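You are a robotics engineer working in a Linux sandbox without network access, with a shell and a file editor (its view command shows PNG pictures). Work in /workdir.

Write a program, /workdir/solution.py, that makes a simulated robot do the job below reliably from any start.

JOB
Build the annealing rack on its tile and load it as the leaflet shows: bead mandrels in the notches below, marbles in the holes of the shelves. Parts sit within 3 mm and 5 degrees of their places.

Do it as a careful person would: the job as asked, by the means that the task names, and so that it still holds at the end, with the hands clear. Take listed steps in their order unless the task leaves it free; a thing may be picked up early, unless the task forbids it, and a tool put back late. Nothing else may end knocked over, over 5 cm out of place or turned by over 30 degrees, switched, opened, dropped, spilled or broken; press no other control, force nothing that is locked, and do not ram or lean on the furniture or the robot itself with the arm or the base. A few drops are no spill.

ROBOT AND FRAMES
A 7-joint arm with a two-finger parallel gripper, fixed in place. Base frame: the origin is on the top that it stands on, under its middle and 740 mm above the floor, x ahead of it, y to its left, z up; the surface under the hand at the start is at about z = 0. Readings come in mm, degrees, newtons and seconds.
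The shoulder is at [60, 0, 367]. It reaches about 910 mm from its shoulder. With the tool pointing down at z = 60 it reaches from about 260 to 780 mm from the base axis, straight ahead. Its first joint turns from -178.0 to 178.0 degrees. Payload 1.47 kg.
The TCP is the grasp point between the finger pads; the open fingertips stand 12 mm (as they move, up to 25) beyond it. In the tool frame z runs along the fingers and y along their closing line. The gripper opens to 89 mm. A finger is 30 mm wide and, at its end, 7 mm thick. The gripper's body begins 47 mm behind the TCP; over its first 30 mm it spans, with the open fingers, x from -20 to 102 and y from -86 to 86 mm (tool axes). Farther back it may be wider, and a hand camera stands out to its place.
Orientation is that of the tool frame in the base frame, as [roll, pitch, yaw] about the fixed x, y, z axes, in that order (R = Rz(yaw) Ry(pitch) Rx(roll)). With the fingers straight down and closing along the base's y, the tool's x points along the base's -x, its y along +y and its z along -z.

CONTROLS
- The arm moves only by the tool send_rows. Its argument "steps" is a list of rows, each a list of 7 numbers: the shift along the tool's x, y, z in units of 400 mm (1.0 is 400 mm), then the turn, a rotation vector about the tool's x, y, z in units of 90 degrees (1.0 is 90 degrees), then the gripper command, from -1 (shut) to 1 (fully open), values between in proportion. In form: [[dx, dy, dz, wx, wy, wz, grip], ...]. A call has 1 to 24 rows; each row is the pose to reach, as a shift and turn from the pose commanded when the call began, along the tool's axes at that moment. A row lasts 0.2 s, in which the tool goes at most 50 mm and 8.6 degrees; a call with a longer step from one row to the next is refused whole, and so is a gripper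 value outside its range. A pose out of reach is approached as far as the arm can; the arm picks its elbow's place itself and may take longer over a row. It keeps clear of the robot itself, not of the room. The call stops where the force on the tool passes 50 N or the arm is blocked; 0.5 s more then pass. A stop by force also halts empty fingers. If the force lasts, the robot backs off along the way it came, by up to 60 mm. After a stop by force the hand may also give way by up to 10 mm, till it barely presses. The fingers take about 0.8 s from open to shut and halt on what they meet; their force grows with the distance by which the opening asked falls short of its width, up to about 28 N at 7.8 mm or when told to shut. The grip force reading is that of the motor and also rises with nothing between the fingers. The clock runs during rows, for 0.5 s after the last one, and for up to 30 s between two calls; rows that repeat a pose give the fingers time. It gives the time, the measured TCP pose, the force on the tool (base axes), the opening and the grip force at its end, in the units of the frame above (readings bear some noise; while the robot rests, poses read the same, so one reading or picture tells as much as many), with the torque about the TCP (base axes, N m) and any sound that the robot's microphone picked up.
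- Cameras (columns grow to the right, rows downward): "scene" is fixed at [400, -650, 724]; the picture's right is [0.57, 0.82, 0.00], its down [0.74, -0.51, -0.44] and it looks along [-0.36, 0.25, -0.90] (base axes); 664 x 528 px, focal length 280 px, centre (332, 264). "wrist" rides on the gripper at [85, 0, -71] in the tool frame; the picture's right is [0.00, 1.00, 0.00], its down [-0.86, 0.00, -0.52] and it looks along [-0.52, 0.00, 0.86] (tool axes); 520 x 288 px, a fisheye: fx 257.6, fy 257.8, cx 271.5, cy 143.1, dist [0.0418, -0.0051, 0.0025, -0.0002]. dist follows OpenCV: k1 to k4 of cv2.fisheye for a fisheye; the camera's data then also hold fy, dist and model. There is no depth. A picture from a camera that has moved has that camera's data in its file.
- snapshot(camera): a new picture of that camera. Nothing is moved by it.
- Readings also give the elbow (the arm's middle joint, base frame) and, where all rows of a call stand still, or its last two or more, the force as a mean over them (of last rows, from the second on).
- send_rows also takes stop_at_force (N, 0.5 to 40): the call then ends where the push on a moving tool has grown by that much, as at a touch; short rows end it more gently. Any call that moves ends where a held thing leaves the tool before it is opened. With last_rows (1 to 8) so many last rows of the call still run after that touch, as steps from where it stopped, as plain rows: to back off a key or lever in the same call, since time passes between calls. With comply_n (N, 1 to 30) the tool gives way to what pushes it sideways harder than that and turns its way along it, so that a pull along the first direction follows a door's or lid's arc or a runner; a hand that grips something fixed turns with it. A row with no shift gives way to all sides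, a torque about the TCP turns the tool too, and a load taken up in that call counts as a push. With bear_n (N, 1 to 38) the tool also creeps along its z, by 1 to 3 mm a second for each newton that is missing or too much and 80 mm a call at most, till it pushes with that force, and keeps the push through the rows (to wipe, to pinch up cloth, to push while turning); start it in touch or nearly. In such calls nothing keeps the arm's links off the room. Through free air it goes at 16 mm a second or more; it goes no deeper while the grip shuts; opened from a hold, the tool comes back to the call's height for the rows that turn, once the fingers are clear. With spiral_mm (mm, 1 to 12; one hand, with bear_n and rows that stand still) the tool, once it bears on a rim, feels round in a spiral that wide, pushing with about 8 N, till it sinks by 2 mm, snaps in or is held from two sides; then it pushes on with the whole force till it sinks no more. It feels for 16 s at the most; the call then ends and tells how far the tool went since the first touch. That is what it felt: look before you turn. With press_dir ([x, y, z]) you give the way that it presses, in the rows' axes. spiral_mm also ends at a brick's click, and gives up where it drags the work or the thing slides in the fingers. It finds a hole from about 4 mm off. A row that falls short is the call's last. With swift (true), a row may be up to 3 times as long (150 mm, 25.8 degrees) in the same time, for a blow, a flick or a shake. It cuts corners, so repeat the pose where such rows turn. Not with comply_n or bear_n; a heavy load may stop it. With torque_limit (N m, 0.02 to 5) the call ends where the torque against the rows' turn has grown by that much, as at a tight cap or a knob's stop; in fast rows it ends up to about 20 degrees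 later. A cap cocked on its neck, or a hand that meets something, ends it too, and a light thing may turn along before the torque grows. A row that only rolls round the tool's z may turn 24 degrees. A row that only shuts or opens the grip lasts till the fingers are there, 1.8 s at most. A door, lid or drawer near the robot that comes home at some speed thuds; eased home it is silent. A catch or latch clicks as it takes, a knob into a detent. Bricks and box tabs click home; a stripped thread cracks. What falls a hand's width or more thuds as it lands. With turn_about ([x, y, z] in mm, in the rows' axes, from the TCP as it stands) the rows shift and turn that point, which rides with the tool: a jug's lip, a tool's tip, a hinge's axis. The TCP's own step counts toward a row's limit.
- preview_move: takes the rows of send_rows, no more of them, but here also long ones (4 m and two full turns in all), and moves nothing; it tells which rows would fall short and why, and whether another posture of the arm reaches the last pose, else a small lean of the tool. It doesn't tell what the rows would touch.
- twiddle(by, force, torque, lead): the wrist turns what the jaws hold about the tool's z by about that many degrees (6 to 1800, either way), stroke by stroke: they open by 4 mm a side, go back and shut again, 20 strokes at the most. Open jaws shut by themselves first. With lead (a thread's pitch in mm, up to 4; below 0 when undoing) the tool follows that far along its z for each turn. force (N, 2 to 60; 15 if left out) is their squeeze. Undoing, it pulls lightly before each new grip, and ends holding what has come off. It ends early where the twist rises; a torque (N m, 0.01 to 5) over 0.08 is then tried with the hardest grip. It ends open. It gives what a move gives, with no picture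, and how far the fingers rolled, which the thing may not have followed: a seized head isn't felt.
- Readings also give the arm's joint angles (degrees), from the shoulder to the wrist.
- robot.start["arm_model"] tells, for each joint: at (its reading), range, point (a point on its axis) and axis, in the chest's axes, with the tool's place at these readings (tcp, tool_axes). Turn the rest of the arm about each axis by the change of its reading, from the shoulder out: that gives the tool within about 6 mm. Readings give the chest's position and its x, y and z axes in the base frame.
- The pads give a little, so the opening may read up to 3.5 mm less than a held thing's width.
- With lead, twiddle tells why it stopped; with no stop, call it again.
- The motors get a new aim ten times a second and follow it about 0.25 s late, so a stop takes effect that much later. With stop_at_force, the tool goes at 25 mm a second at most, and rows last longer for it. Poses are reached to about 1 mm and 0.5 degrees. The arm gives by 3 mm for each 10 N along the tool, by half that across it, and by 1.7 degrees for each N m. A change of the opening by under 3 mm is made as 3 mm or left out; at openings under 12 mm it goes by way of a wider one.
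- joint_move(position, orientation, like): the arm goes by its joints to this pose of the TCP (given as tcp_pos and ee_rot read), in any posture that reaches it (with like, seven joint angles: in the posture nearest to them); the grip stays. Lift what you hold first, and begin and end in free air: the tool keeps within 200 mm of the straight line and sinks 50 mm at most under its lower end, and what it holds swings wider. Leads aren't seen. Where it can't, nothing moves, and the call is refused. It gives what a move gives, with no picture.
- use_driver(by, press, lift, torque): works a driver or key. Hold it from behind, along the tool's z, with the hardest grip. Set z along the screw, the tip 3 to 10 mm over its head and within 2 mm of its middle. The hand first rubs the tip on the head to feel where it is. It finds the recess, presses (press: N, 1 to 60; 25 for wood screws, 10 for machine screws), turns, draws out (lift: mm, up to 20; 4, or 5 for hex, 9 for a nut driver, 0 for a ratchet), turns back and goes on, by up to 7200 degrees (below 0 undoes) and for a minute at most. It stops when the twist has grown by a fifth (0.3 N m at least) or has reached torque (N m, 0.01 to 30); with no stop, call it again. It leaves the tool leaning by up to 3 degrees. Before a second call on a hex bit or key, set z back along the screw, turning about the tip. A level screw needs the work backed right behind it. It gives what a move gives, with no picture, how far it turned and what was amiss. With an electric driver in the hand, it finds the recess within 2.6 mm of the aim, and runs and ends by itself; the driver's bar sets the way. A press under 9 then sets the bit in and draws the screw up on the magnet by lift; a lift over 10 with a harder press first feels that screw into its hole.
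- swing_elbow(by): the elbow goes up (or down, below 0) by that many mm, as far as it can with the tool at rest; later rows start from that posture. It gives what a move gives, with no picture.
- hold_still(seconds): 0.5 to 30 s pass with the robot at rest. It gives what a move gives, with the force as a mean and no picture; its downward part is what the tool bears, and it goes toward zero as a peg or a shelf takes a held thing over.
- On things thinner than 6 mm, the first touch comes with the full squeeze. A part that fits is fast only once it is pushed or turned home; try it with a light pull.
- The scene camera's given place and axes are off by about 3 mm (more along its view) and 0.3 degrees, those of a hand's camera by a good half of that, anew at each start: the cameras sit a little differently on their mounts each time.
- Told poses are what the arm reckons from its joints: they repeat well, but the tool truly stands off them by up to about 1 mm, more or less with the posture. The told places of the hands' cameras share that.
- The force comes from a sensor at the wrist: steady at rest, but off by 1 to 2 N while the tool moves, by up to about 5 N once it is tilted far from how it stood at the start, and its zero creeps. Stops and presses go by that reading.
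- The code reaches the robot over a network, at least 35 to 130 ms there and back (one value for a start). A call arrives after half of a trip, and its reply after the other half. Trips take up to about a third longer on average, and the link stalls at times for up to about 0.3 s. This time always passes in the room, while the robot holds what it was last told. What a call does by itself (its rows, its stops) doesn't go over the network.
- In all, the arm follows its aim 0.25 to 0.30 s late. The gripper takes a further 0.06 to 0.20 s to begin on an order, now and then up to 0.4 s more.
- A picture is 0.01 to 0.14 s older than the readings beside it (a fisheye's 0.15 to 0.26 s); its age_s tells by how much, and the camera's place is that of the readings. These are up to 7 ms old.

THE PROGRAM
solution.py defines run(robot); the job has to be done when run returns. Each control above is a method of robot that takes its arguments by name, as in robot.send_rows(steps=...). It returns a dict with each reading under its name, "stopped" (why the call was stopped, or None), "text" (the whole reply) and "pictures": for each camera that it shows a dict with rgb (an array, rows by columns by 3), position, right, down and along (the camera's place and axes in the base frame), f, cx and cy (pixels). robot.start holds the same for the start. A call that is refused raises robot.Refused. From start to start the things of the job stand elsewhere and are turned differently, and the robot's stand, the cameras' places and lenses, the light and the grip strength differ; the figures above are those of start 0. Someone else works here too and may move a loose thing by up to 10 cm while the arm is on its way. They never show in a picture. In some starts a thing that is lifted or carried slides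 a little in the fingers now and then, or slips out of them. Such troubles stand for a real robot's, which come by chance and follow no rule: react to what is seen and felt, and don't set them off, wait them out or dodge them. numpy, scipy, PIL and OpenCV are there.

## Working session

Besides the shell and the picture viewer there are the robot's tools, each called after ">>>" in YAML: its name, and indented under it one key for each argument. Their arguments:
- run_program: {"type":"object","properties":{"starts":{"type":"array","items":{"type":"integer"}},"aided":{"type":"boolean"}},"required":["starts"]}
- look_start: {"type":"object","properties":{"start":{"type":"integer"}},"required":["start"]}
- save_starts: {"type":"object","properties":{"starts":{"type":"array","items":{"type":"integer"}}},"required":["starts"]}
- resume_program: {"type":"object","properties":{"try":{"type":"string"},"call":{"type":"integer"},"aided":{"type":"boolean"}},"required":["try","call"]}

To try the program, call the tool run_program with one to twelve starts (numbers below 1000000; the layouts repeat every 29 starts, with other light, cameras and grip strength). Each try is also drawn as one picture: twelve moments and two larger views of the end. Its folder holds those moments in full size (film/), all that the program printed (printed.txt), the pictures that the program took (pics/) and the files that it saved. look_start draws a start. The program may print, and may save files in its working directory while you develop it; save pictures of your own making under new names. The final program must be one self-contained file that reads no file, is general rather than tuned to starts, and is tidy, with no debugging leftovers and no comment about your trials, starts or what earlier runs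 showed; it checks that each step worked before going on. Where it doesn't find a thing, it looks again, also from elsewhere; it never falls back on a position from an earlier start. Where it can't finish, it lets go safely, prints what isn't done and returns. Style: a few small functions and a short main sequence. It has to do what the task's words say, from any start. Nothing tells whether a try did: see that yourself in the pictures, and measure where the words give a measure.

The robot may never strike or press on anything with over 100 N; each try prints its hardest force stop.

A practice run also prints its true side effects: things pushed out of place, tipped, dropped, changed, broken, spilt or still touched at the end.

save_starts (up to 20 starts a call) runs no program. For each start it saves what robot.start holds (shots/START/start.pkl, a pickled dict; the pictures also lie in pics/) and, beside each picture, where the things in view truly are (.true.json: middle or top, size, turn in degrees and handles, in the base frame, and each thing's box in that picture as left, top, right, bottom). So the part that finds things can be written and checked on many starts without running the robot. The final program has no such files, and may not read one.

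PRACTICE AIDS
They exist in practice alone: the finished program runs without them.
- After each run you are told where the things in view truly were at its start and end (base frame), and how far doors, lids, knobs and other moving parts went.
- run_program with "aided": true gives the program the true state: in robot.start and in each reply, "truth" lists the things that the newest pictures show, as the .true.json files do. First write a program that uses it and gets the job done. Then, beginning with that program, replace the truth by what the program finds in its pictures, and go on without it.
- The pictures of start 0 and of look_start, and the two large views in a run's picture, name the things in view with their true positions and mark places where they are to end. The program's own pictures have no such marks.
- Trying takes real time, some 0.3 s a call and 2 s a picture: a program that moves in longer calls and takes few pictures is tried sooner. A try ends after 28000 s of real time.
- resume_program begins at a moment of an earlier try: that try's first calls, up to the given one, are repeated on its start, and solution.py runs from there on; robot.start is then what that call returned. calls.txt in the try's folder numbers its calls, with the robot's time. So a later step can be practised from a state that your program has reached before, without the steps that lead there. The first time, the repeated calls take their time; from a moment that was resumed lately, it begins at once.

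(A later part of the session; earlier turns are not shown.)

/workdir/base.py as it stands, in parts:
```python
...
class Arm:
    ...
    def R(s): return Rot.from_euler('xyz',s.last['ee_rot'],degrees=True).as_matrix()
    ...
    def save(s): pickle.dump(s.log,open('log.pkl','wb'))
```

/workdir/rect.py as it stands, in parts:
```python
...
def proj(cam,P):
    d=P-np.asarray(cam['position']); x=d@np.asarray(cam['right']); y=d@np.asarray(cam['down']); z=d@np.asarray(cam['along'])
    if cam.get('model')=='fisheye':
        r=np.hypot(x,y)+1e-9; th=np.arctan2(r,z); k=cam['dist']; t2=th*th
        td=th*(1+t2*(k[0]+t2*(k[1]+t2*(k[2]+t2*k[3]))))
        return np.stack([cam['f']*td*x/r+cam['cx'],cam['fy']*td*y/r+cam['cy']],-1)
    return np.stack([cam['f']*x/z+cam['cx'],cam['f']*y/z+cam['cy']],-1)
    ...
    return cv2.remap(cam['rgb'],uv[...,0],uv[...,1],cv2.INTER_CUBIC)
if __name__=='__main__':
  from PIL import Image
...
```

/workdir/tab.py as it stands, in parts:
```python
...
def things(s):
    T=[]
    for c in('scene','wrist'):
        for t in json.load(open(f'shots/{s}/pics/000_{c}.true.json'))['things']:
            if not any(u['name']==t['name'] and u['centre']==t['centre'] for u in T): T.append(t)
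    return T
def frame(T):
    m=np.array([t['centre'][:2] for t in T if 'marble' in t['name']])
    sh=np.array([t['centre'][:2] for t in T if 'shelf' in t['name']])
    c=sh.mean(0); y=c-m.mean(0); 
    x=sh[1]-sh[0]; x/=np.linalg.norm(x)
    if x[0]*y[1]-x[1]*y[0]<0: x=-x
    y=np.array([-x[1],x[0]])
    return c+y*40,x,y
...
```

View /workdir/v/w0.png

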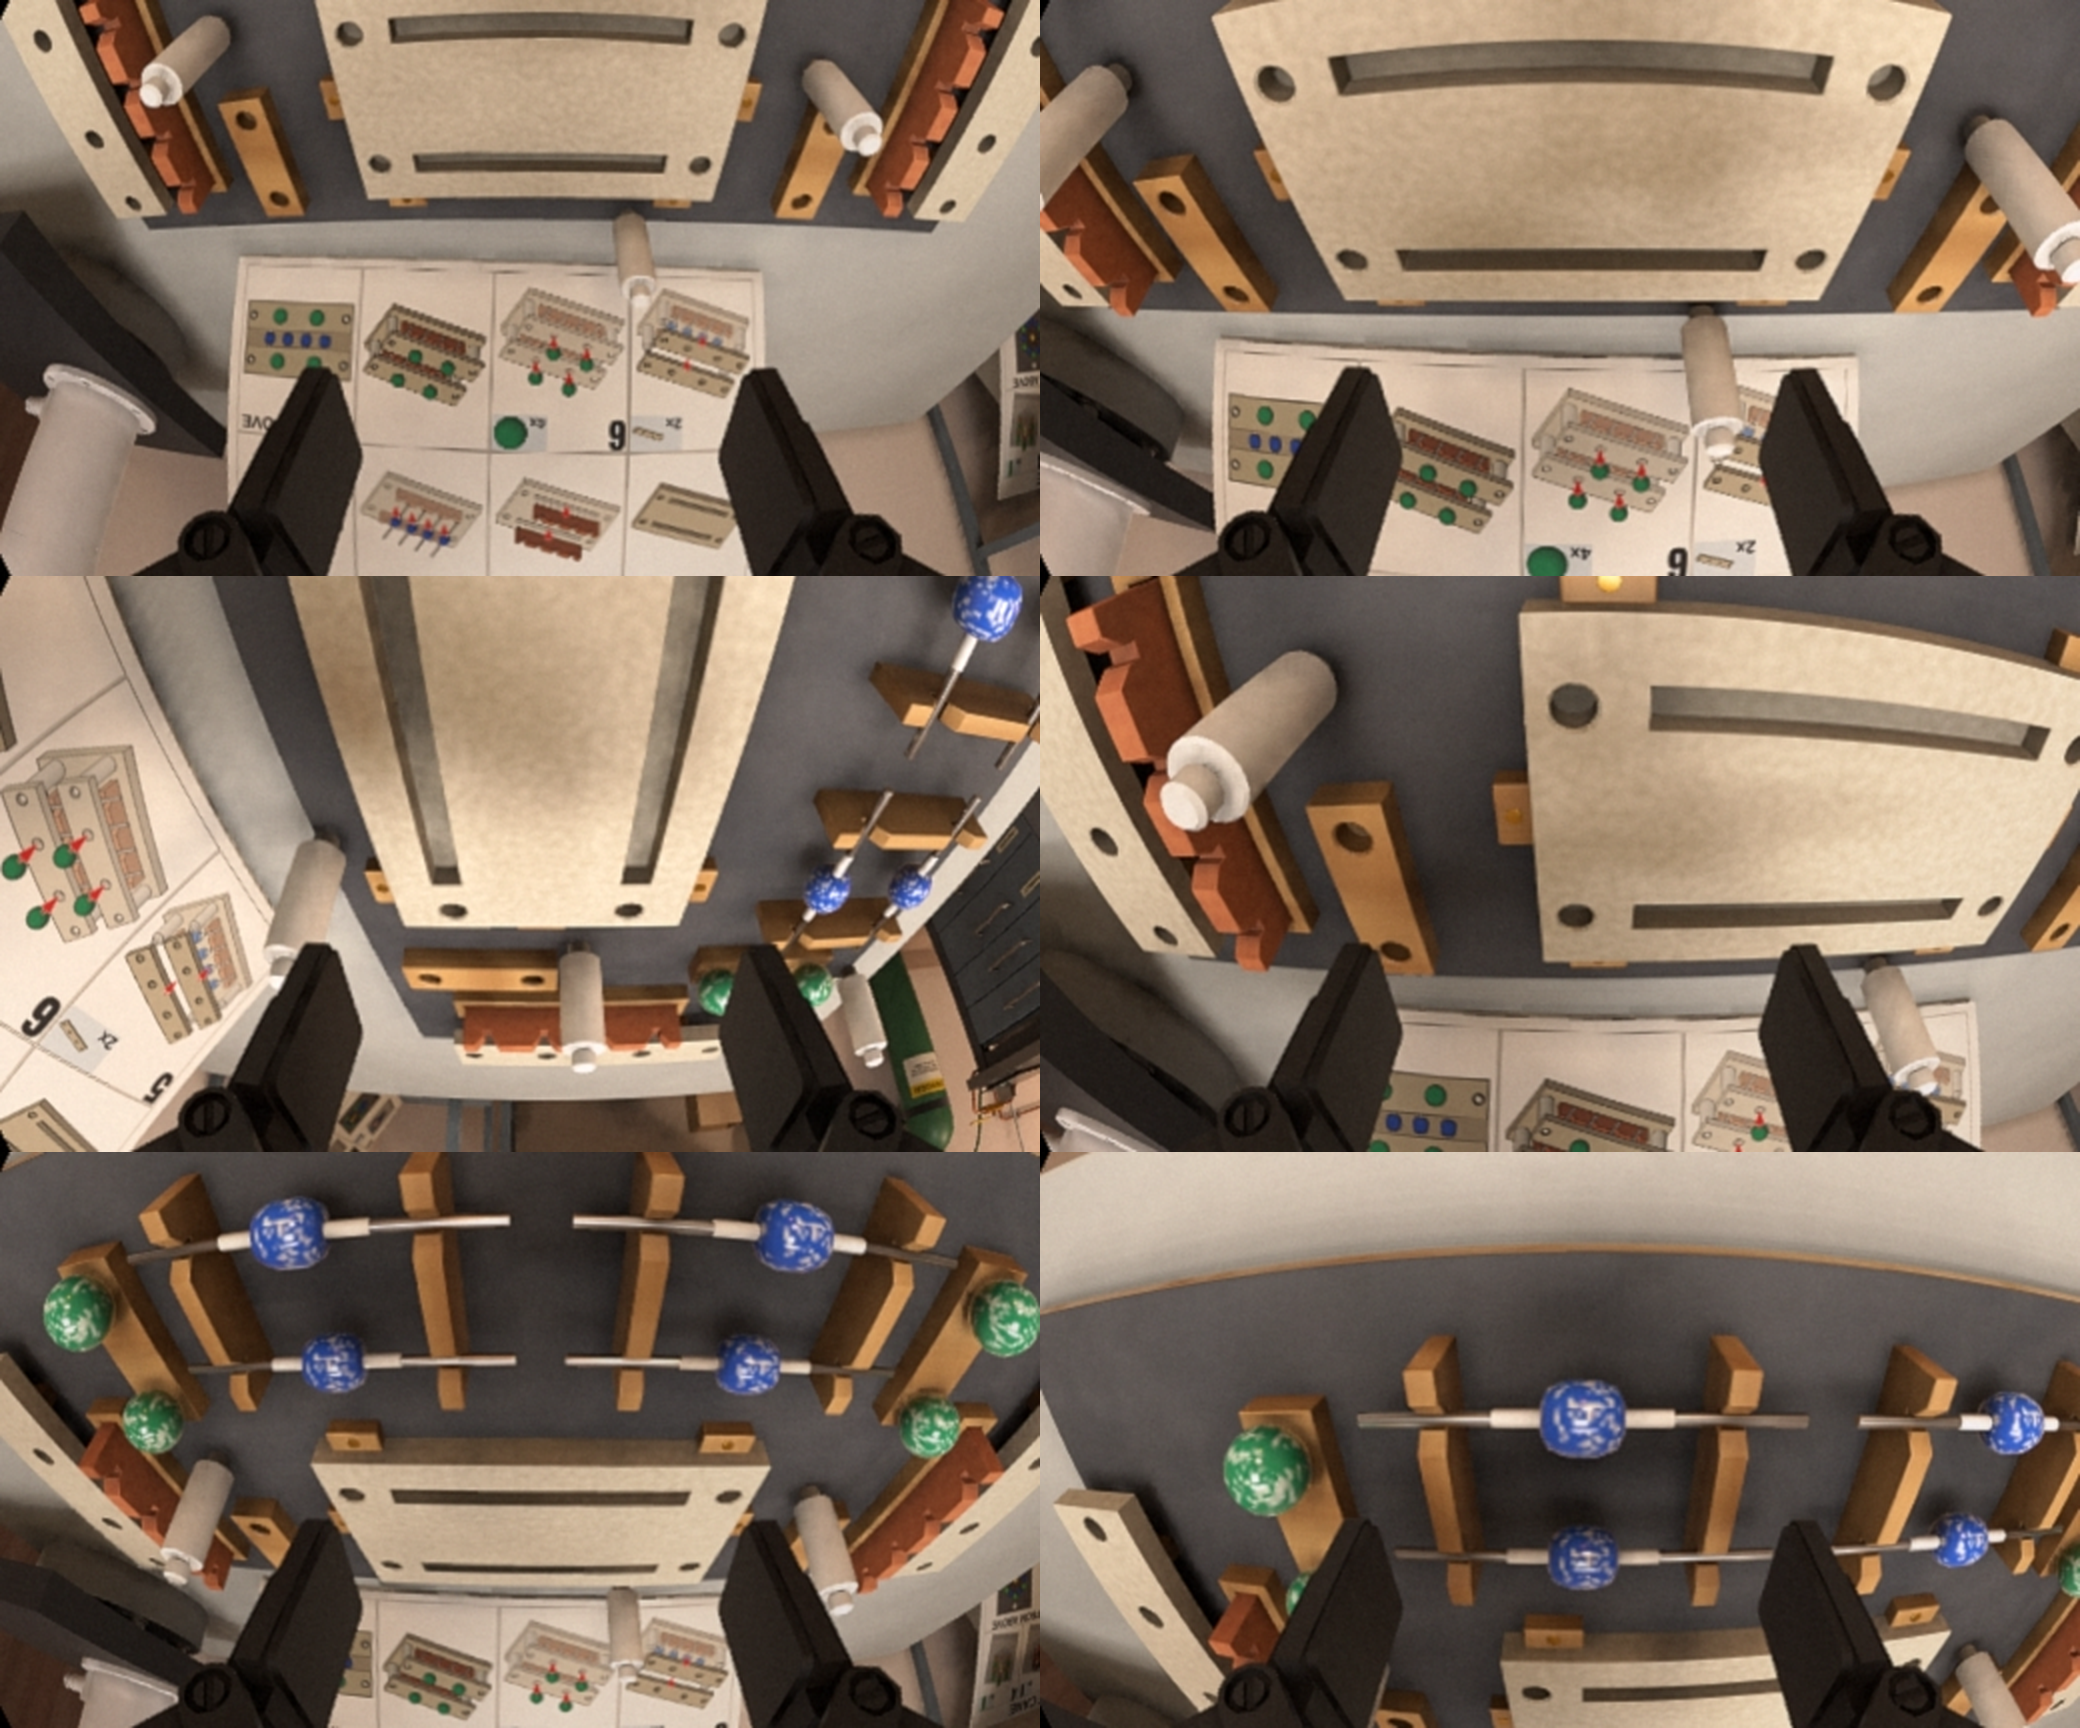

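View /workdir/v/w6.png

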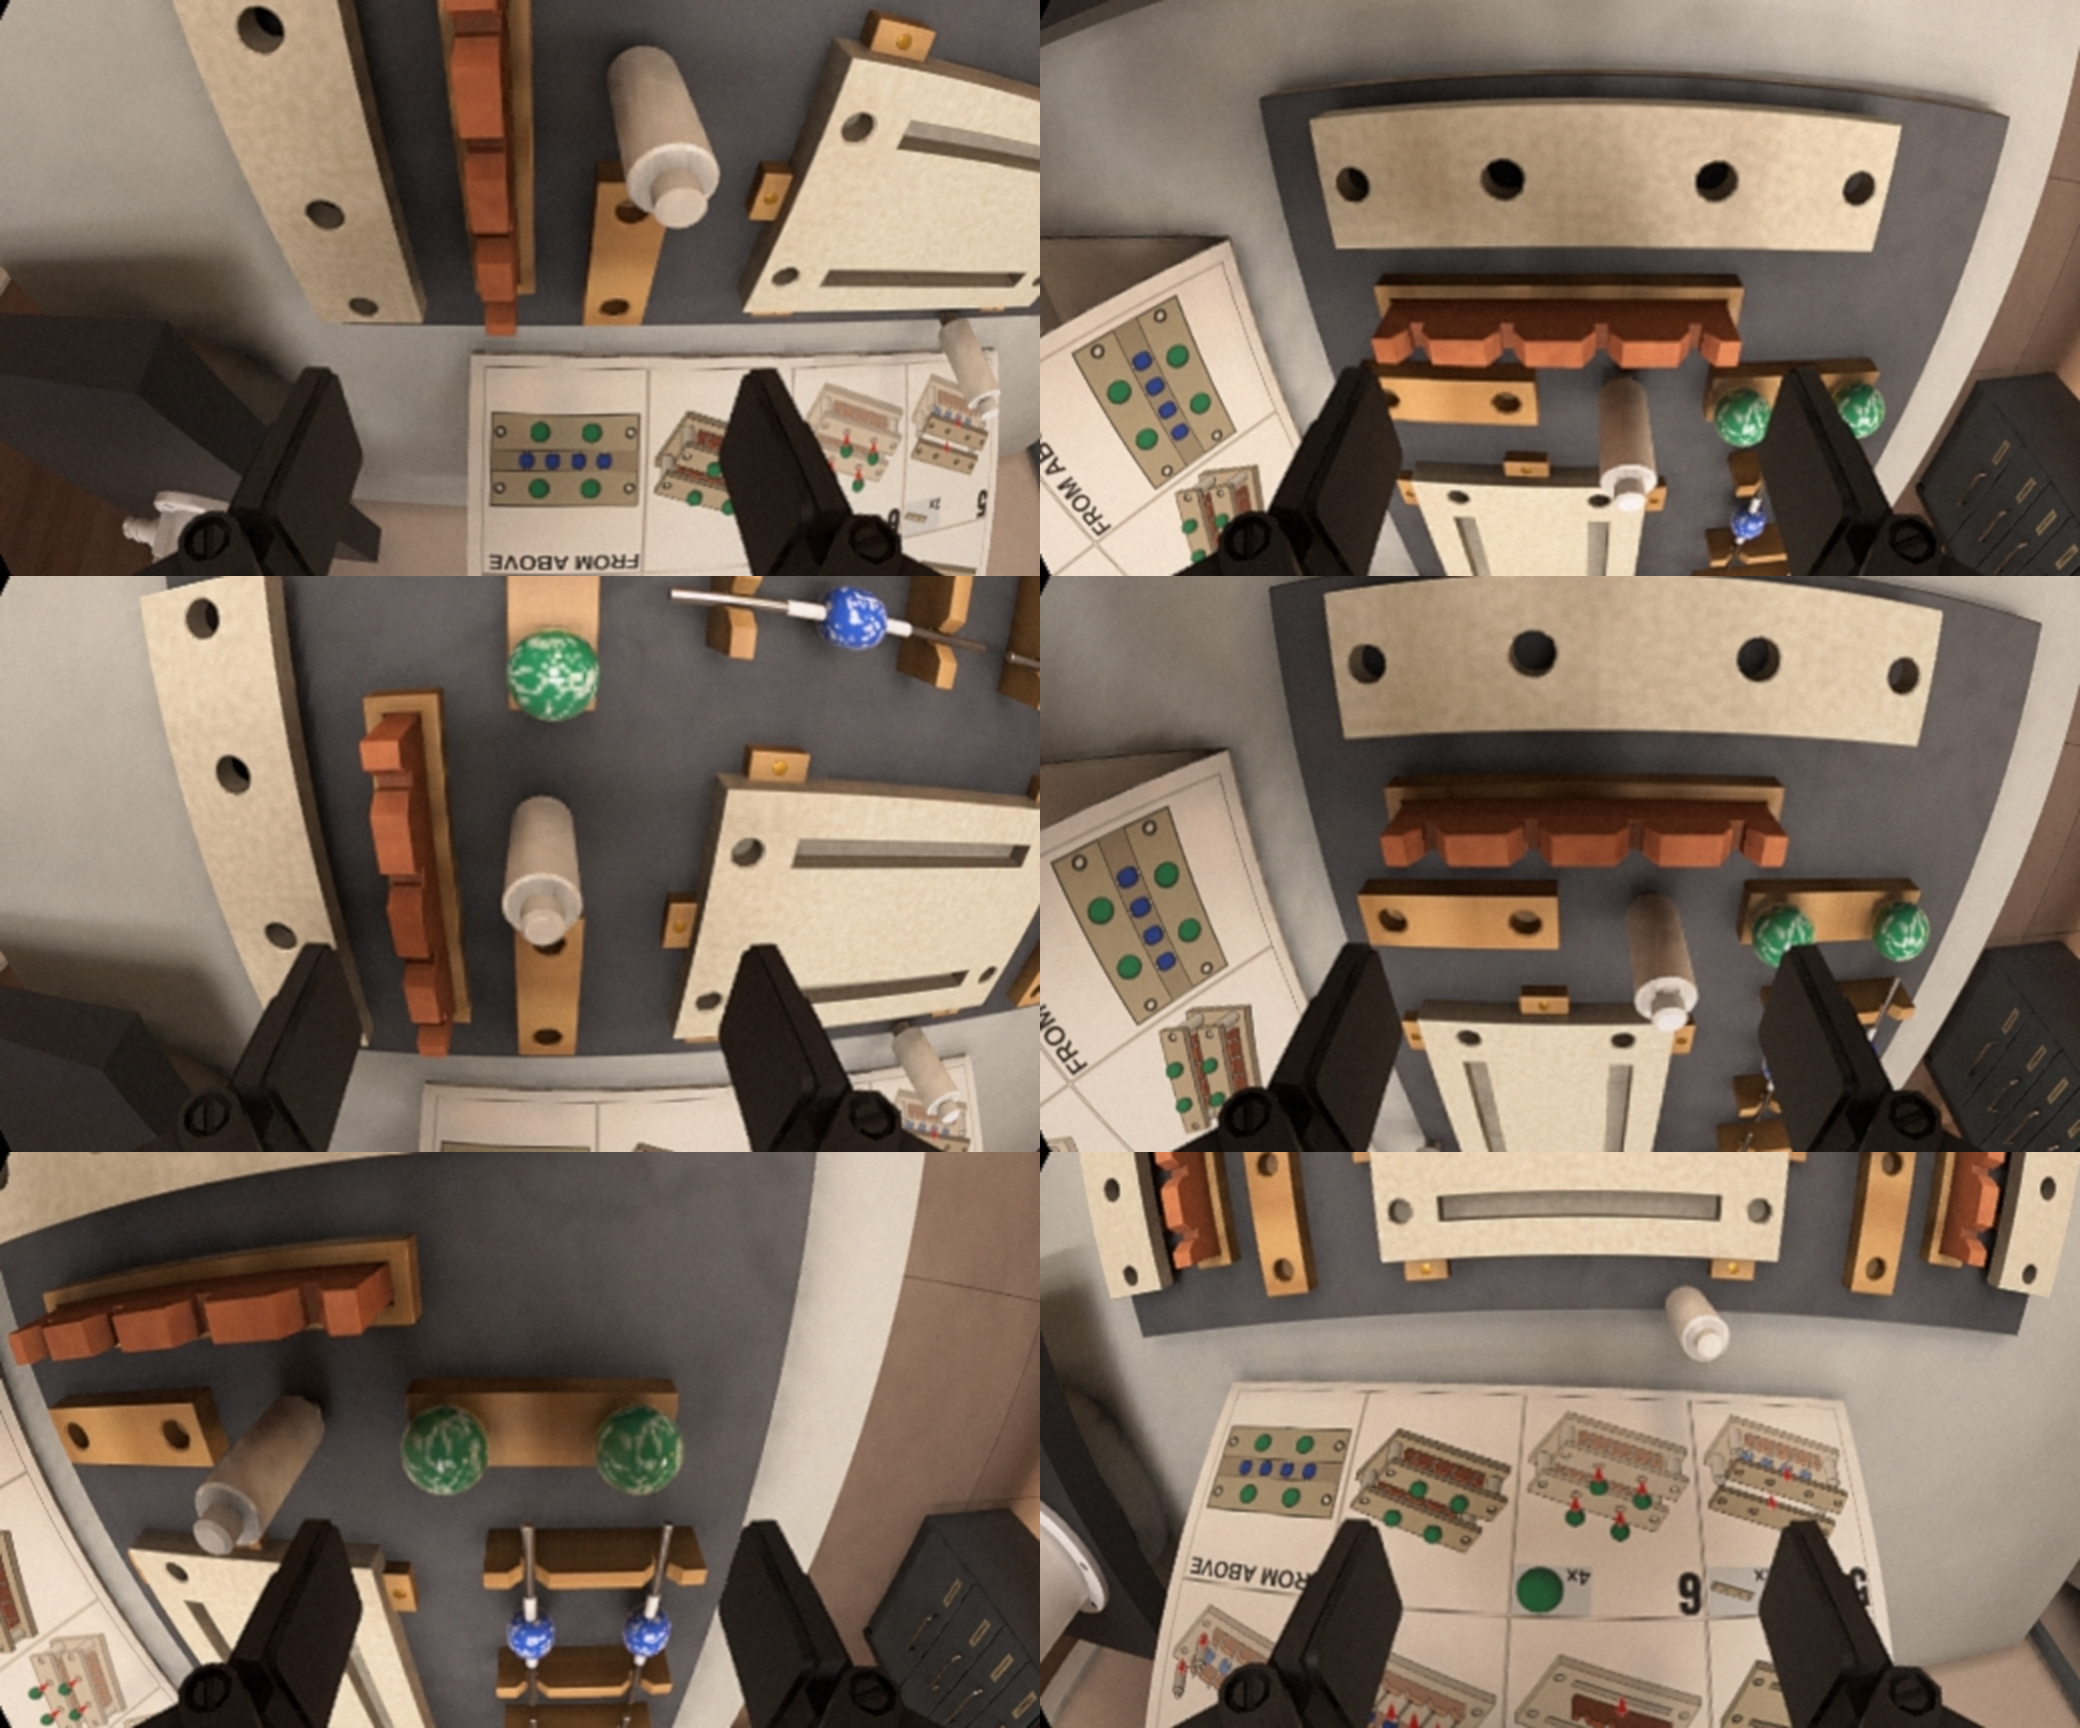

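```bash
cd /workdir; cat > g.py <<'E'
import pickle,numpy as np,cv2
from PIL import Image
from rect import proj
L=pickle.load(open('runs/004_start4/log.pkl','rb'))
S=[l for l in L if l['cam'].get('model')!='fisheye']
def plane(l,ax,off=0):
    # rectify on the tool plane spanned by axis ax and z
    s=2.2
    A,Z=np.meshgrid(np.arange(-130,130,1/s),np.arange(-290,40,1/s))
    P=l['p']+A[...,None]*l['R'][:,ax]+Z[...,None]*l['R'][:,2]+off*l['R'][:,1-ax]
    uv=proj(l['cam'],P).astype(np.float32)
    im=cv2.remap(l['cam']['rgb'],uv[...,0],uv[...,1],cv2.INTER_CUBIC)
    im=(255*(im/255.)**0.6).astype(np.uint8)
    for a in range(-120,130,20):
        for z in range(-280,40,20): cv2.circle(im,(int((a+130)*s),int((z+290)*s)),1,(255,0,0) if a and z else (0,255,0),-1)
    return im
Image.fromarray(np.hstack([plane(S[0],1),plane(S[3],1),plane(S[6],0)])).save('v/a.png')
print(S[0]['cam']['position'],S[0]['p'],S[6]['R'].round(2))
E
python3 g.py
```

```text
[400. 500. 564.] [399.4 355.5 329.6] [[-1.  0.  0.]
 [ 0.  1. -0.]
 [-0. -0. -1.]]
```

View /workdir/v/a.png

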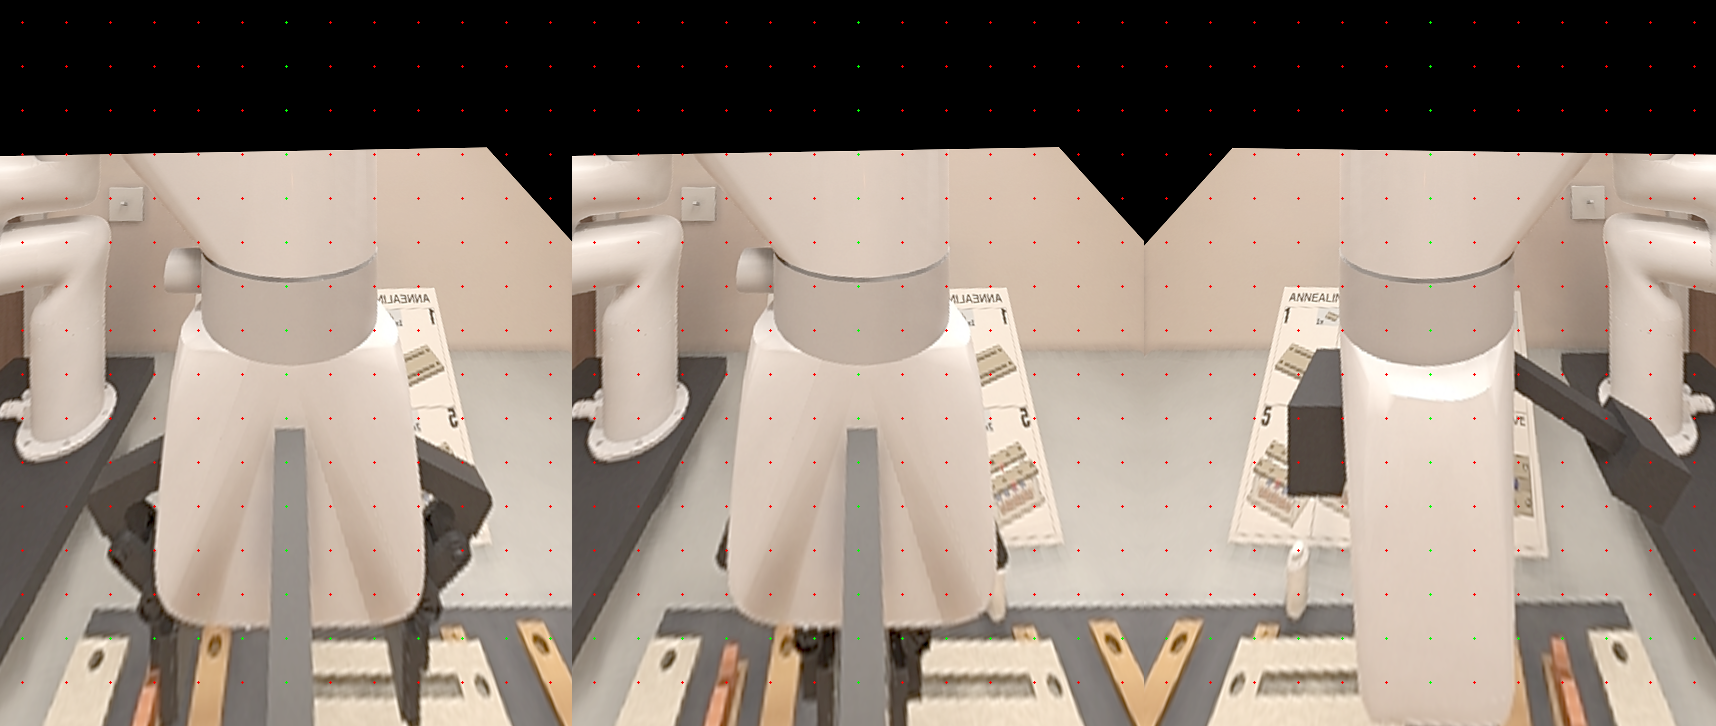

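```bash
cd /workdir; cat > meas.py <<'E'
import pickle,numpy as np,cv2
from scipy.ndimage import map_coordinates
from scipy.optimize import least_squares
from scipy.spatial.transform import Rotation as Rot
from rect import proj
L=[l for l in pickle.load(open('runs/004_start4/log.pkl','rb')) if l['cam'].get('model')=='fisheye'][:12]
o=np.array([490,237,0.]); M=np.diag([-1,-1,1.])
def cam(l,h):
    c=dict(l['cam']); R=np.array([c['right'],c['down'],c['along']]).T
    c['position']=M@(c['position']+R@h[:3]-o); R=M@R@Rot.from_rotvec(h[3:6],degrees=True).as_matrix()
    c['right'],c['down'],c['along']=R.T; return c
def rect(cx,cy,hx,hy,z,n=6):
    P=[];N=[]
    for s in(-1,1):
        for u in np.linspace(-.85,.85,n*3): P.append([cx+u*hx,cy+s*hy,z]);N.append([0,s,0])
        for u in np.linspace(-.6,.6,n): P.append([cx+s*hx,cy+u*hy,z]);N.append([s,0,0])
    return np.array(P),np.array(N,float)
def circ(cx,cy,r,z,n=16):
    a=np.arange(n)*2*np.pi/n; N=np.c_[np.cos(a),np.sin(a),0*a]; return np.array([cx,cy,z])+r*N,N
D=dict(tz=27,thx=103,thy=65,hx=90,hy=40,hr=7,sy=40,shx=71.5,shy=7,ox=0,oy=0,Shx=103,Shy=25,Sh1=90,Sr1=7,Sh2=36,Sr2=8,pz=26,phx=14,phy=44,pcy=35,pr=7)
def model(d):
    E=[(*rect(0,0,d['thx'],d['thy'],d['tz']),1)]
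    for s in(-1,1):
        E.append((*rect(0,s*d['sy'],d['shx'],d['shy'],d['tz']),-1))
        for t in(-1,1): E.append((*circ(t*d['hx'],s*d['hy'],d['hr'],d['tz']),-1))
        E.append((*rect(s*278,-40,d['Shy'],d['Shx'],38),1))
        E.append((*rect(s*166,d['pcy'],d['phx'],d['phy'],d['pz']),1))
        for t in(-1,1):
            E.append((*circ(s*278,-40+t*d['Sh1'],d['Sr1'],38),-1)); E.append((*circ(s*278,-40+t*d['Sh2'],d['Sr2'],38),-1))
            E.append((*circ(s*166,35+t*30,d['pr'],d['pz']),-1))
    return np.vstack([e[0] for e in E])+[d['ox'],d['oy'],0],np.vstack([e[1] for e in E]),np.concatenate([np.full(len(e[0]),e[2]) for e in E])
K=list(D); x=np.r_[list(D.values()),np.zeros(6),np.zeros(3*12)].astype(float); x0=x.copy(); n=len(K)
def H(x,i): return x[n:n+6]+np.r_[x[n+6+3*i:n+9+3*i],0,0,0]
for it,k in enumerate((7,6,4,3,2.5,2)):
    P,N,S=model(dict(zip(K,x))); obs=[]
    for i,l in enumerate(L):
        c=cam(l,H(x,i)); uv=proj(c,P); T=np.cross([0,0,1],N); t=proj(c,P+.1*T)-uv; t/=np.linalg.norm(t,axis=1)[:,None]
        nn=np.c_[t[:,1],-t[:,0]]; nn*=np.sign(((proj(c,P+.1*N)-uv)*nn).sum(1))[:,None]
        g=cv2.GaussianBlur(c['rgb'].astype(np.float32).mean(2),(0,0),.6)
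        s=np.arange(-k,k+.01,.25); Q=uv[:,None]+s[None,:,None]*nn[:,None]
        I=map_coordinates(g,[Q[...,1],Q[...,0]],order=3,mode='nearest'); G=-np.gradient(I,axis=1)*4*S[:,None]
        j=G.argmax(1); ok=(G.max(1)>6)&(j>0)&(j<len(s)-1)&(uv[:,0]>8)&(uv[:,0]<512)&(uv[:,1]>8)&(uv[:,1]<182)
        obs.append((ok,Q[np.arange(len(P)),j][ok],nn[ok]))
    def res(x):
        P,_,_=model(dict(zip(K,x)))
        return np.concatenate([((proj(cam(l,H(x,i)),P[ok])-q)*nn).sum(1) for i,(l,(ok,q,nn)) in enumerate(zip(L,obs))]+[x[n+6:]*.5,(x-x0)[:n+6]*.02])
    r=least_squares(res,x,loss='cauchy',f_scale=max(.3,k/5)); x=r.x
print(np.median(abs(r.fun)),len(r.fun)); print({k:round(float(v),2) for k,v in zip(K,x)}); print(x[n:n+6].round(2)); print(x[n+6:].reshape(-1,3).round(1).tolist())
pickle.dump([cam(l,H(x,i)) for i,l in enumerate(L)],open('cams4.pkl','wb'))
E
python3 meas.py
```

```text
0.23082900976678478 2445
{'tz': 29.69, 'thx': 104.13, 'thy': 65.93, 'hx': 90.94, 'hy': 40.05, 'hr': 6.34, 'sy': 40.02, 'shx': 70.66, 'shy': 6.6, 'ox': 0.5, 'oy': -0.28, 'Shx': 103.3, 'Shy': 25.14, 'Sh1': 90.86, 'Sr1': 6.59, 'Sh2': 35.97, 'Sr2': 7.3, 'pz': 27.58, 'phx': 14.0, 'phy': 44.02, 'pcy': 35.39, 'pr': 6.55}
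[ 0.83  0.15 -0.36 -0.15  0.06 -0.06]
[[0.6, 0.1, -0.2], [-0.1, -0.0, 0.0], [-0.1, 0.1, 0.1], [-0.0, 0.2, 0.1], [0.2, -0.1, 0.3], [0.0, -0.3, 0.0], [-0.4, -0.2, -0.0], [0.2, -0.1, -0.1], [-0.3, -0.0, 0.2], [-0.6, -0.1, -0.1], [0.5, 0.3, -0.2], [0.2, 0.1, -0.2]]
```

```bash
cd /workdir; cat > pl.py <<'E'
import pickle,numpy as np,cv2
from PIL import Image
from rect import proj
def pl(c,o,u,v,ur,vr,s=4,g=10,gam=.7):
    U,V=np.meshgrid(np.arange(ur[0],ur[1],1/s),np.arange(vr[1],vr[0],-1/s))
    P=np.array(o,float)+U[...,None]*np.array(u)+V[...,None]*np.array(v)
    uv=proj(c,P).astype(np.float32); im=cv2.remap(c['rgb'],uv[...,0],uv[...,1],cv2.INTER_CUBIC)
    im=(255*(im/255.)**gam).astype(np.uint8)
    for a in range(int(np.ceil(ur[0]/g)*g),ur[1],g):
        for b in range(int(np.ceil(vr[0]/g)*g),vr[1],g):
            cv2.circle(im,(int((a-ur[0])*s),int((vr[1]-b)*s)),1,(0,255,255) if a%(5*g) and b%(5*g) else (255,0,0),-1)
    cv2.putText(im,f'{ur}{vr}',(2,12),0,.45,(255,255,0),1)
    return im
def sheet(ims,W,name):
    S=Image.new('RGB',(W,3000)); x=y=h=0
    for im in ims:
        if x+im.shape[1]>W: x=0;y+=h+4;h=0
        S.paste(Image.fromarray(im),(x,y)); x+=im.shape[1]+4; h=max(h,im.shape[0])
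    S.crop((0,0,W,y+h)).save(name)
X,Y,Z=np.eye(3)
if __name__=='__main__':
  C=pickle.load(open('cams4.pkl','rb'))
  sheet([pl(C[9],[222,-20,0],Y,Z,(-85,85),(5,65),5),
       pl(C[7],[216,-20,25],Y,X,(-85,85),(-25,25),4),
       pl(C[5],[70,-180,33],X,Y,(-70,70),(-22,22),5),
       pl(C[10],[114,-155,0],Y,Z,(-50,50),(5,50),5),
       pl(C[8],[169,-49,0],X,Z,(-25,25),(5,100),4),
       pl(C[8],[0,0,28],X,Y,(55,240),(-135,20),3),
       pl(C[11],[0,0,14],X,Y,(-330,330),(50,130),2.2),
       pl(C[5],[0,0,14],X,Y,(0,260),(-240,-190),3),
       pl(C[7],[0,0,14],X,Y,(280,330),(-240,120),1.2),
  ],1600,'v/a.png')
E
python3 pl.py
```

```text
(no output)
```

View /workdir/v/a.png

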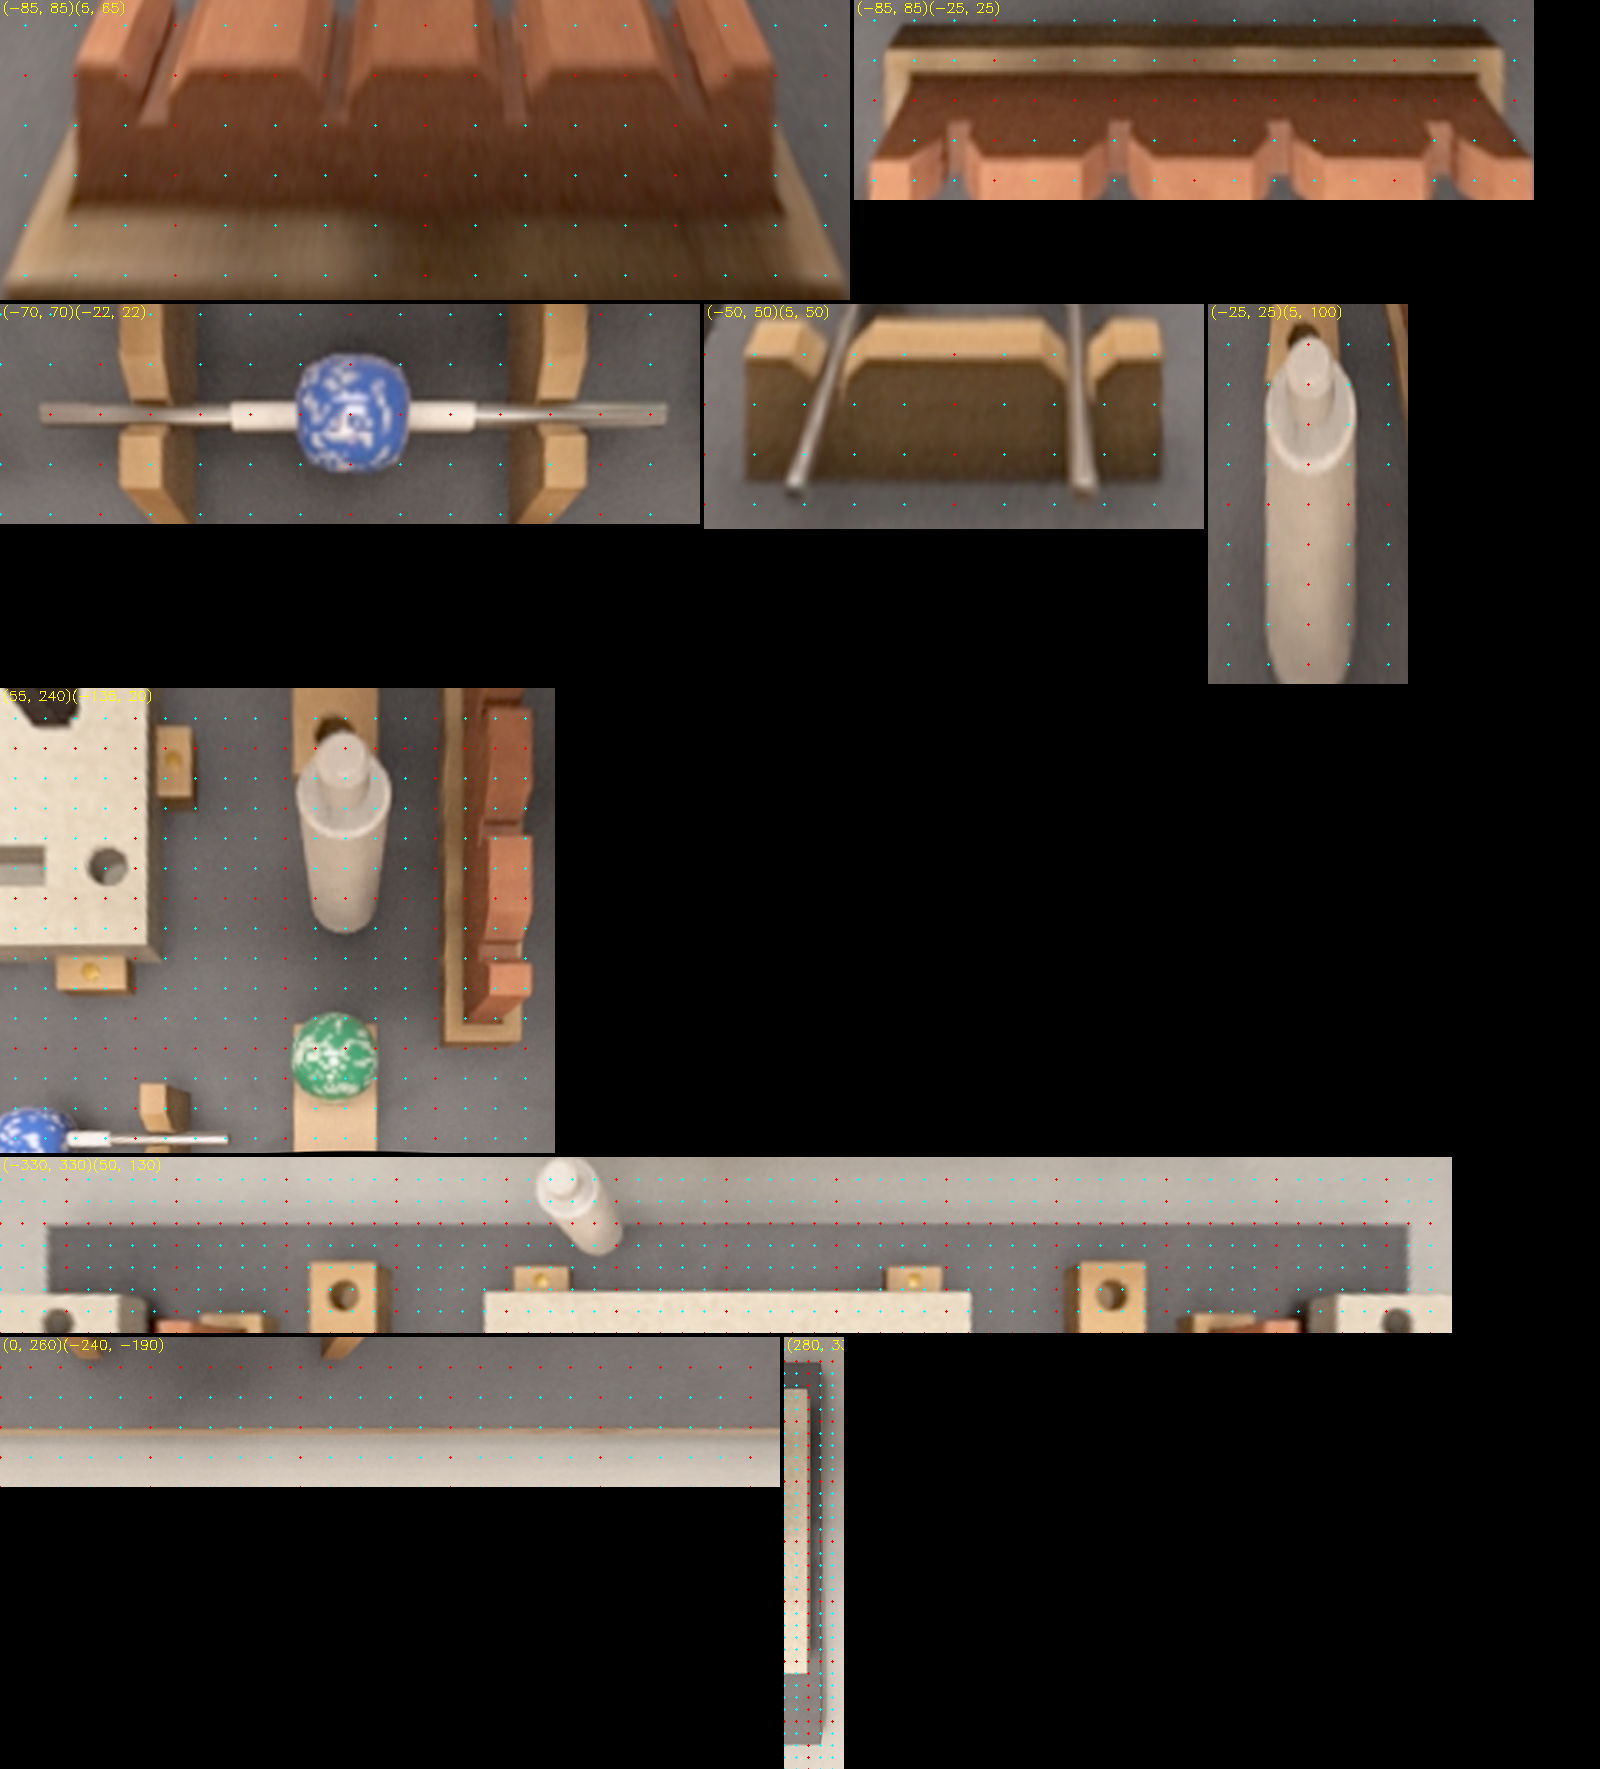

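```bash
cd /workdir; cat > lf.py <<'E'
import pickle,numpy as np,cv2
from tab import *
from rect import proj
from scipy.optimize import least_squares
for s,uv in ((4,[(194,287),(359,271),(358,150),(167,165)]),(0,[(447,236),(556,366),None,(541,151)]),(2,[(233,243),(298,267),(325,175),None])):
    d=pickle.load(open(f'shots/{s}/start.pkl','rb')); o,x,y=frame(things(s)); c=d['pictures']['scene']
    def f(v):
        cx,cy,a,w,h,l=v; e=np.array([np.cos(a),np.sin(a),0]); b=np.array([-np.sin(a),np.cos(a),0]); u=b*np.sin(l)+np.array([0,0,np.cos(l)])
        P=np.array([[cx,cy,0]])+np.array([-w/2*e,w/2*e,w/2*e+h*u,-w/2*e+h*u]); P=np.c_[o+P[:,:1]*x+P[:,1:2]*y,P[:,2]]
        return np.concatenate([p-q for p,q in zip(proj(c,P),uv) if q is not None])
    r=least_squares(f,[0,160,0,400,300,.3]); print(s,r.x[:2].round(),np.degrees(r.x[2]).round(1),r.x[3:5].round(),np.degrees(r.x[5]).round(1),r.fun.round(1))
for s in (0,1,4): m=pickle.load(open(f'shots/{s}/start.pkl','rb'))['arm_model']; print(m['range'],m['point'][0])
E
python3 lf.py
mkdir -p src; cat > src/a_geom.py <<'E'
"""Builds the annealing rack on its tile and loads it.

Lengths are in mm and angles in degrees. Poses are 4x4 matrices in the kit's
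frame: its origin is on the table under the tile's middle, x runs along the
tile, y toward the leaflet and z up.
"""
import itertools
from dataclasses import dataclass, field

import cv2
import numpy as np
from scipy import ndimage
from scipy.spatial.transform import Rotation

X, Y, Z = np.eye(3)
inv = np.linalg.inv


# ---------------------------------------------------------------- geometry

def pose(place=(0, 0, 0), turn=(0, 0, 0)):
    """The pose with this origin and this rotation vector."""
    matrix = np.eye(4)
    matrix[:3, :3] = cv2.Rodrigues(np.radians(np.array(turn, float)))[0]
    matrix[:3, 3] = place
    return matrix


def turn(axis, angle):
    return pose(turn=axis * angle)


def turn_of(matrix):
    return Rotation.from_matrix(matrix[:3, :3]).as_rotvec(degrees=True)


def apply(matrix, points):
    return np.asarray(points) @ matrix[:3, :3].T + matrix[:3, 3]


def unit(vectors):
    return vectors / (np.linalg.norm(vectors, axis=-1, keepdims=True) + 1e-9)
E
cat > src/kin.py <<'E'


class Kinematics:
    """The arm's joints, from the model that the robot gives (base frame)."""

    def __init__(self, start):
        model = start["arm_model"]
        chest = np.eye(4)
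        chest[:3, :3] = np.transpose(start["chest axes"])
        chest[:3, 3] = start["chest position"]
        self.at = np.array(model["at"])
        self.low, self.high = np.transpose(model["range"])
        self.points = apply(chest, model["point"])
        self.axes = unit(np.array(model["axis"]) @ chest[:3, :3].T)
        self.tool = reading_pose(start)

    def forward(self, joints):
        """The tool's pose, and a point on and the direction of each axis."""
        chain, points, axes = np.eye(4), [], []
        for point, axis, angle in zip(self.points, self.axes, joints - self.at):
            points.append(apply(chain, point))
            axes.append(chain[:3, :3] @ axis)
            link = turn(axis, angle)
            link[:3, 3] = point - link[:3, :3] @ point
            chain = chain @ link
        return chain @ self.tool, np.array(points), np.array(axes)

    def solve(self, target, joints, rounds=40):
        """The joints nearest to the given ones that reach the target, or None."""
        joints = np.array(joints, float)
        for _ in range(rounds):
            tool, points, axes = self.forward(joints)
            shift = target[:3, 3] - tool[:3, 3]
            twist = turn_of(target @ inv(tool))
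            if np.linalg.norm(shift) < 0.3 and np.linalg.norm(twist) < 0.1:
                return joints
            rates = np.vstack([np.cross(axes, tool[:3, 3] - points).T * np.pi / 180, axes.T * 4])
            rates *= JOINT_EASE
            step = rates.T @ np.linalg.solve(rates @ rates.T + 0.02 * np.eye(6), np.r_[shift, twist * 4])
            step *= JOINT_EASE * min(1, 20 / np.abs(step).max())
            joints = np.clip(joints + step, self.low + 8, self.high - 8)
        return None

    def posture(self, target):
        """The plain, elbow-up posture that reaches the target, or None."""
        wrist = apply(target, (0, 0, -220)) - self.points[0]
        heading = np.degrees(np.arctan2(wrist[1], wrist[0]))
        side = target[:3, 0] + target[:3, 2] * target[2, 0]
        roll = (heading - np.degrees(np.arctan2(side[1], side[0])) + 180) % 360 - 180
        return self.solve(target, [heading, 15, 0, 115, 0, 50, np.clip(roll, -160, 160)])


JOINT_EASE = np.array([1, 1, 0.4, 1, 1, 1, 1])


def reading_pose(reading):
    matrix = pose(reading["tcp_pos"])
    matrix[:3, :3] = Rotation.from_euler("xyz", reading["ee_rot"], degrees=True).as_matrix()
    return matrix


def hand_pose(place, heading, lean=0):
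    """Fingers down, the camera toward `heading` and raised by `lean`."""
    return pose(place) @ turn(Z, heading) @ turn(Y, -lean) @ turn(X, 180)
E
cat > dev.py <<'E'

import pickle,time
def truth_frame(T):
    m=np.array([t['centre'][:2] for t in T if 'marble' in t['name']]); sh=np.array([t['centre'][:2] for t in T if 'shelf' in t['name']])
    c=sh.mean(0); y=c-m.mean(0); x=unit(sh[1]-sh[0])
    if x[0]*y[1]-x[1]*y[0]<0: x=-x
    a=np.round(np.degrees(np.arctan2(x[1],x[0]))/5)*5
    K=turn(Z,a); K[:2,3]=c+K[:2,1]*40; return K
class Dev:
    def __init__(s,robot):
        s.r=robot; s.last=robot.start; s.grip=1.; s.log=[]; s.kin=Kinematics(robot.start); s.K=truth_frame(robot.start['truth'])
    @property
    def T(s): return inv(s.K)@reading_pose(s.last)
    def line(s,T,step=40,hold=0,**kw):
        D=inv(s.T)@T; d=D[:3,3]; w=turn_of(D); n=int(max(1,np.ceil(np.linalg.norm(d)/step),np.ceil(np.linalg.norm(w)/8)))
        rows=[[*(d*k/n/400),*(w*k/n/90),s.grip] for k in list(range(1,n+1))+[n]*hold]
        t=s.last['t']; s.last=s.r.send_rows(steps=[[float(v) for v in r] for r in rows],**kw); s.rep('line',T,t)
    def rep(s,w,T,t):
        E=inv(T)@s.T; print(w,T[:3,3].round(1),'err',E[:3,3].round(1),turn_of(E).round(1),np.round(s.last['joint angles']).astype(int).tolist(),s.last['stopped'],'dt %.1f'%(s.last['t']-t),s.last['force'])
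    def jm(s,T):
        B=s.K@T; q=s.kin.posture(B)
        if q is None: print('no ik',T[:3,3]); return False
        t=s.last['t']
        s.last=s.r.joint_move(position=B[:3,3].tolist(),orientation=Rotation.from_matrix(B[:3,:3]).as_euler('xyz',degrees=True).tolist(),like=q.tolist())
        s.rep('jm '+str(q.round().astype(int).tolist()),T,t); return True
    def jaw(s,mm):
        s.grip=2*mm/89-1; s.last=s.r.send_rows(steps=[[0,0,0,0,0,0,s.grip]]); print('jaw',mm,s.last['finger_gap'],s.last['finger_force'])
    def snap(s,cam,tag=''):
        r=s.r.snapshot(camera=cam); s.log.append(dict(tag=tag,cam=r['pictures'][cam],tool=reading_pose(s.last),K=s.K,gap=s.last['finger_gap'],q=s.last['joint angles'],truth=r.get('truth')))
    def save(s): pickle.dump(s.log,open('log.pkl','wb'))
E
cat src/a_geom.py src/kin.py dev.py > solution.py; cat >> solution.py <<'E'
def run(robot):
    a=Dev(robot)
    T=a.T.copy(); T[2,3]=400; a.line(T)
    c=robot.start['pictures']['scene']; 
    p=apply(inv(a.K),c['position']+380*unit(c['along']*[1,1,0]))+[0,0,-190]; print(p)
    p=np.array([90,20,330.])
    for g in (89,50,22,0):
        a.jaw(g)
        for yaw,lean in ((90,-32),)+(((-90,32),) if g in (89,22) else ()):
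            a.jm(hand_pose(p-[0,60,0],yaw,lean)); a.snap('scene',f'y{g}')
        a.snap('wrist',f'f{g}')
    a.jaw(89)
    for yaw in (0,):
        T=pose(p-[0,60,0])@turn(X,32)@hand_pose((0,0,0),yaw); a.jm(T); a.snap('scene','x')
    a.jm(hand_pose((0,0,150),-90))
    for g in (89,70,50,35,22,12,0):
        a.line(hand_pose((0,0,65),0 if 0 else -90)); a.jaw(g)
        a.line(hand_pose((0,0,38),-90),step=2,stop_at_force=3); print(g,a.T[:3,3].round(1),a.last['text'].replace('\n',' | ')[:330])
    a.line(hand_pose((0,0,100),-90))
    for d in (5,1,.5,.3,-.3,-.5,-1):
        T=a.T@pose((d,0,0)); a.line(T); a.last=robot.hold_still(seconds=.5); a.rep('  held',T,0)
    a.save()
E
```

```text
4 [ 22. 156.] -3.5 [449. 307.] 35.7 [ 0.7 -0.2  2.  -0.  -1.7  1.9 -0.8 -1.6]
0 [ 79. 157.] -6.9 [423. 299.] 31.9 [ 0.  0.  0.  0. -0. -0.]
2 [-87. 146.] -0.3 [329. 332.] 33.2 [-0.  0.  0.  0.  0. -0.]
[[-175.0, 175.0], [-116.0, 118.0], [-175.0, 175.0], [-3.0, 181.0], [-175.0, 175.0], [-95.0, 178.0], [-175.0, 175.0]] [60.0, 0.0, 0.0]
[[-175.0, 175.0], [-116.0, 118.0], [-175.0, 175.0], [-3.0, 181.0], [-175.0, 175.0], [-95.0, 178.0], [-175.0, 175.0]] [60.0, 0.0, 0.0]
[[-175.0, 175.0], [-116.0, 118.0], [-175.0, 175.0], [-3.0, 181.0], [-175.0, 175.0], [-95.0, 178.0], [-175.0, 175.0]] [60.0, 0.0, 0.0]
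```

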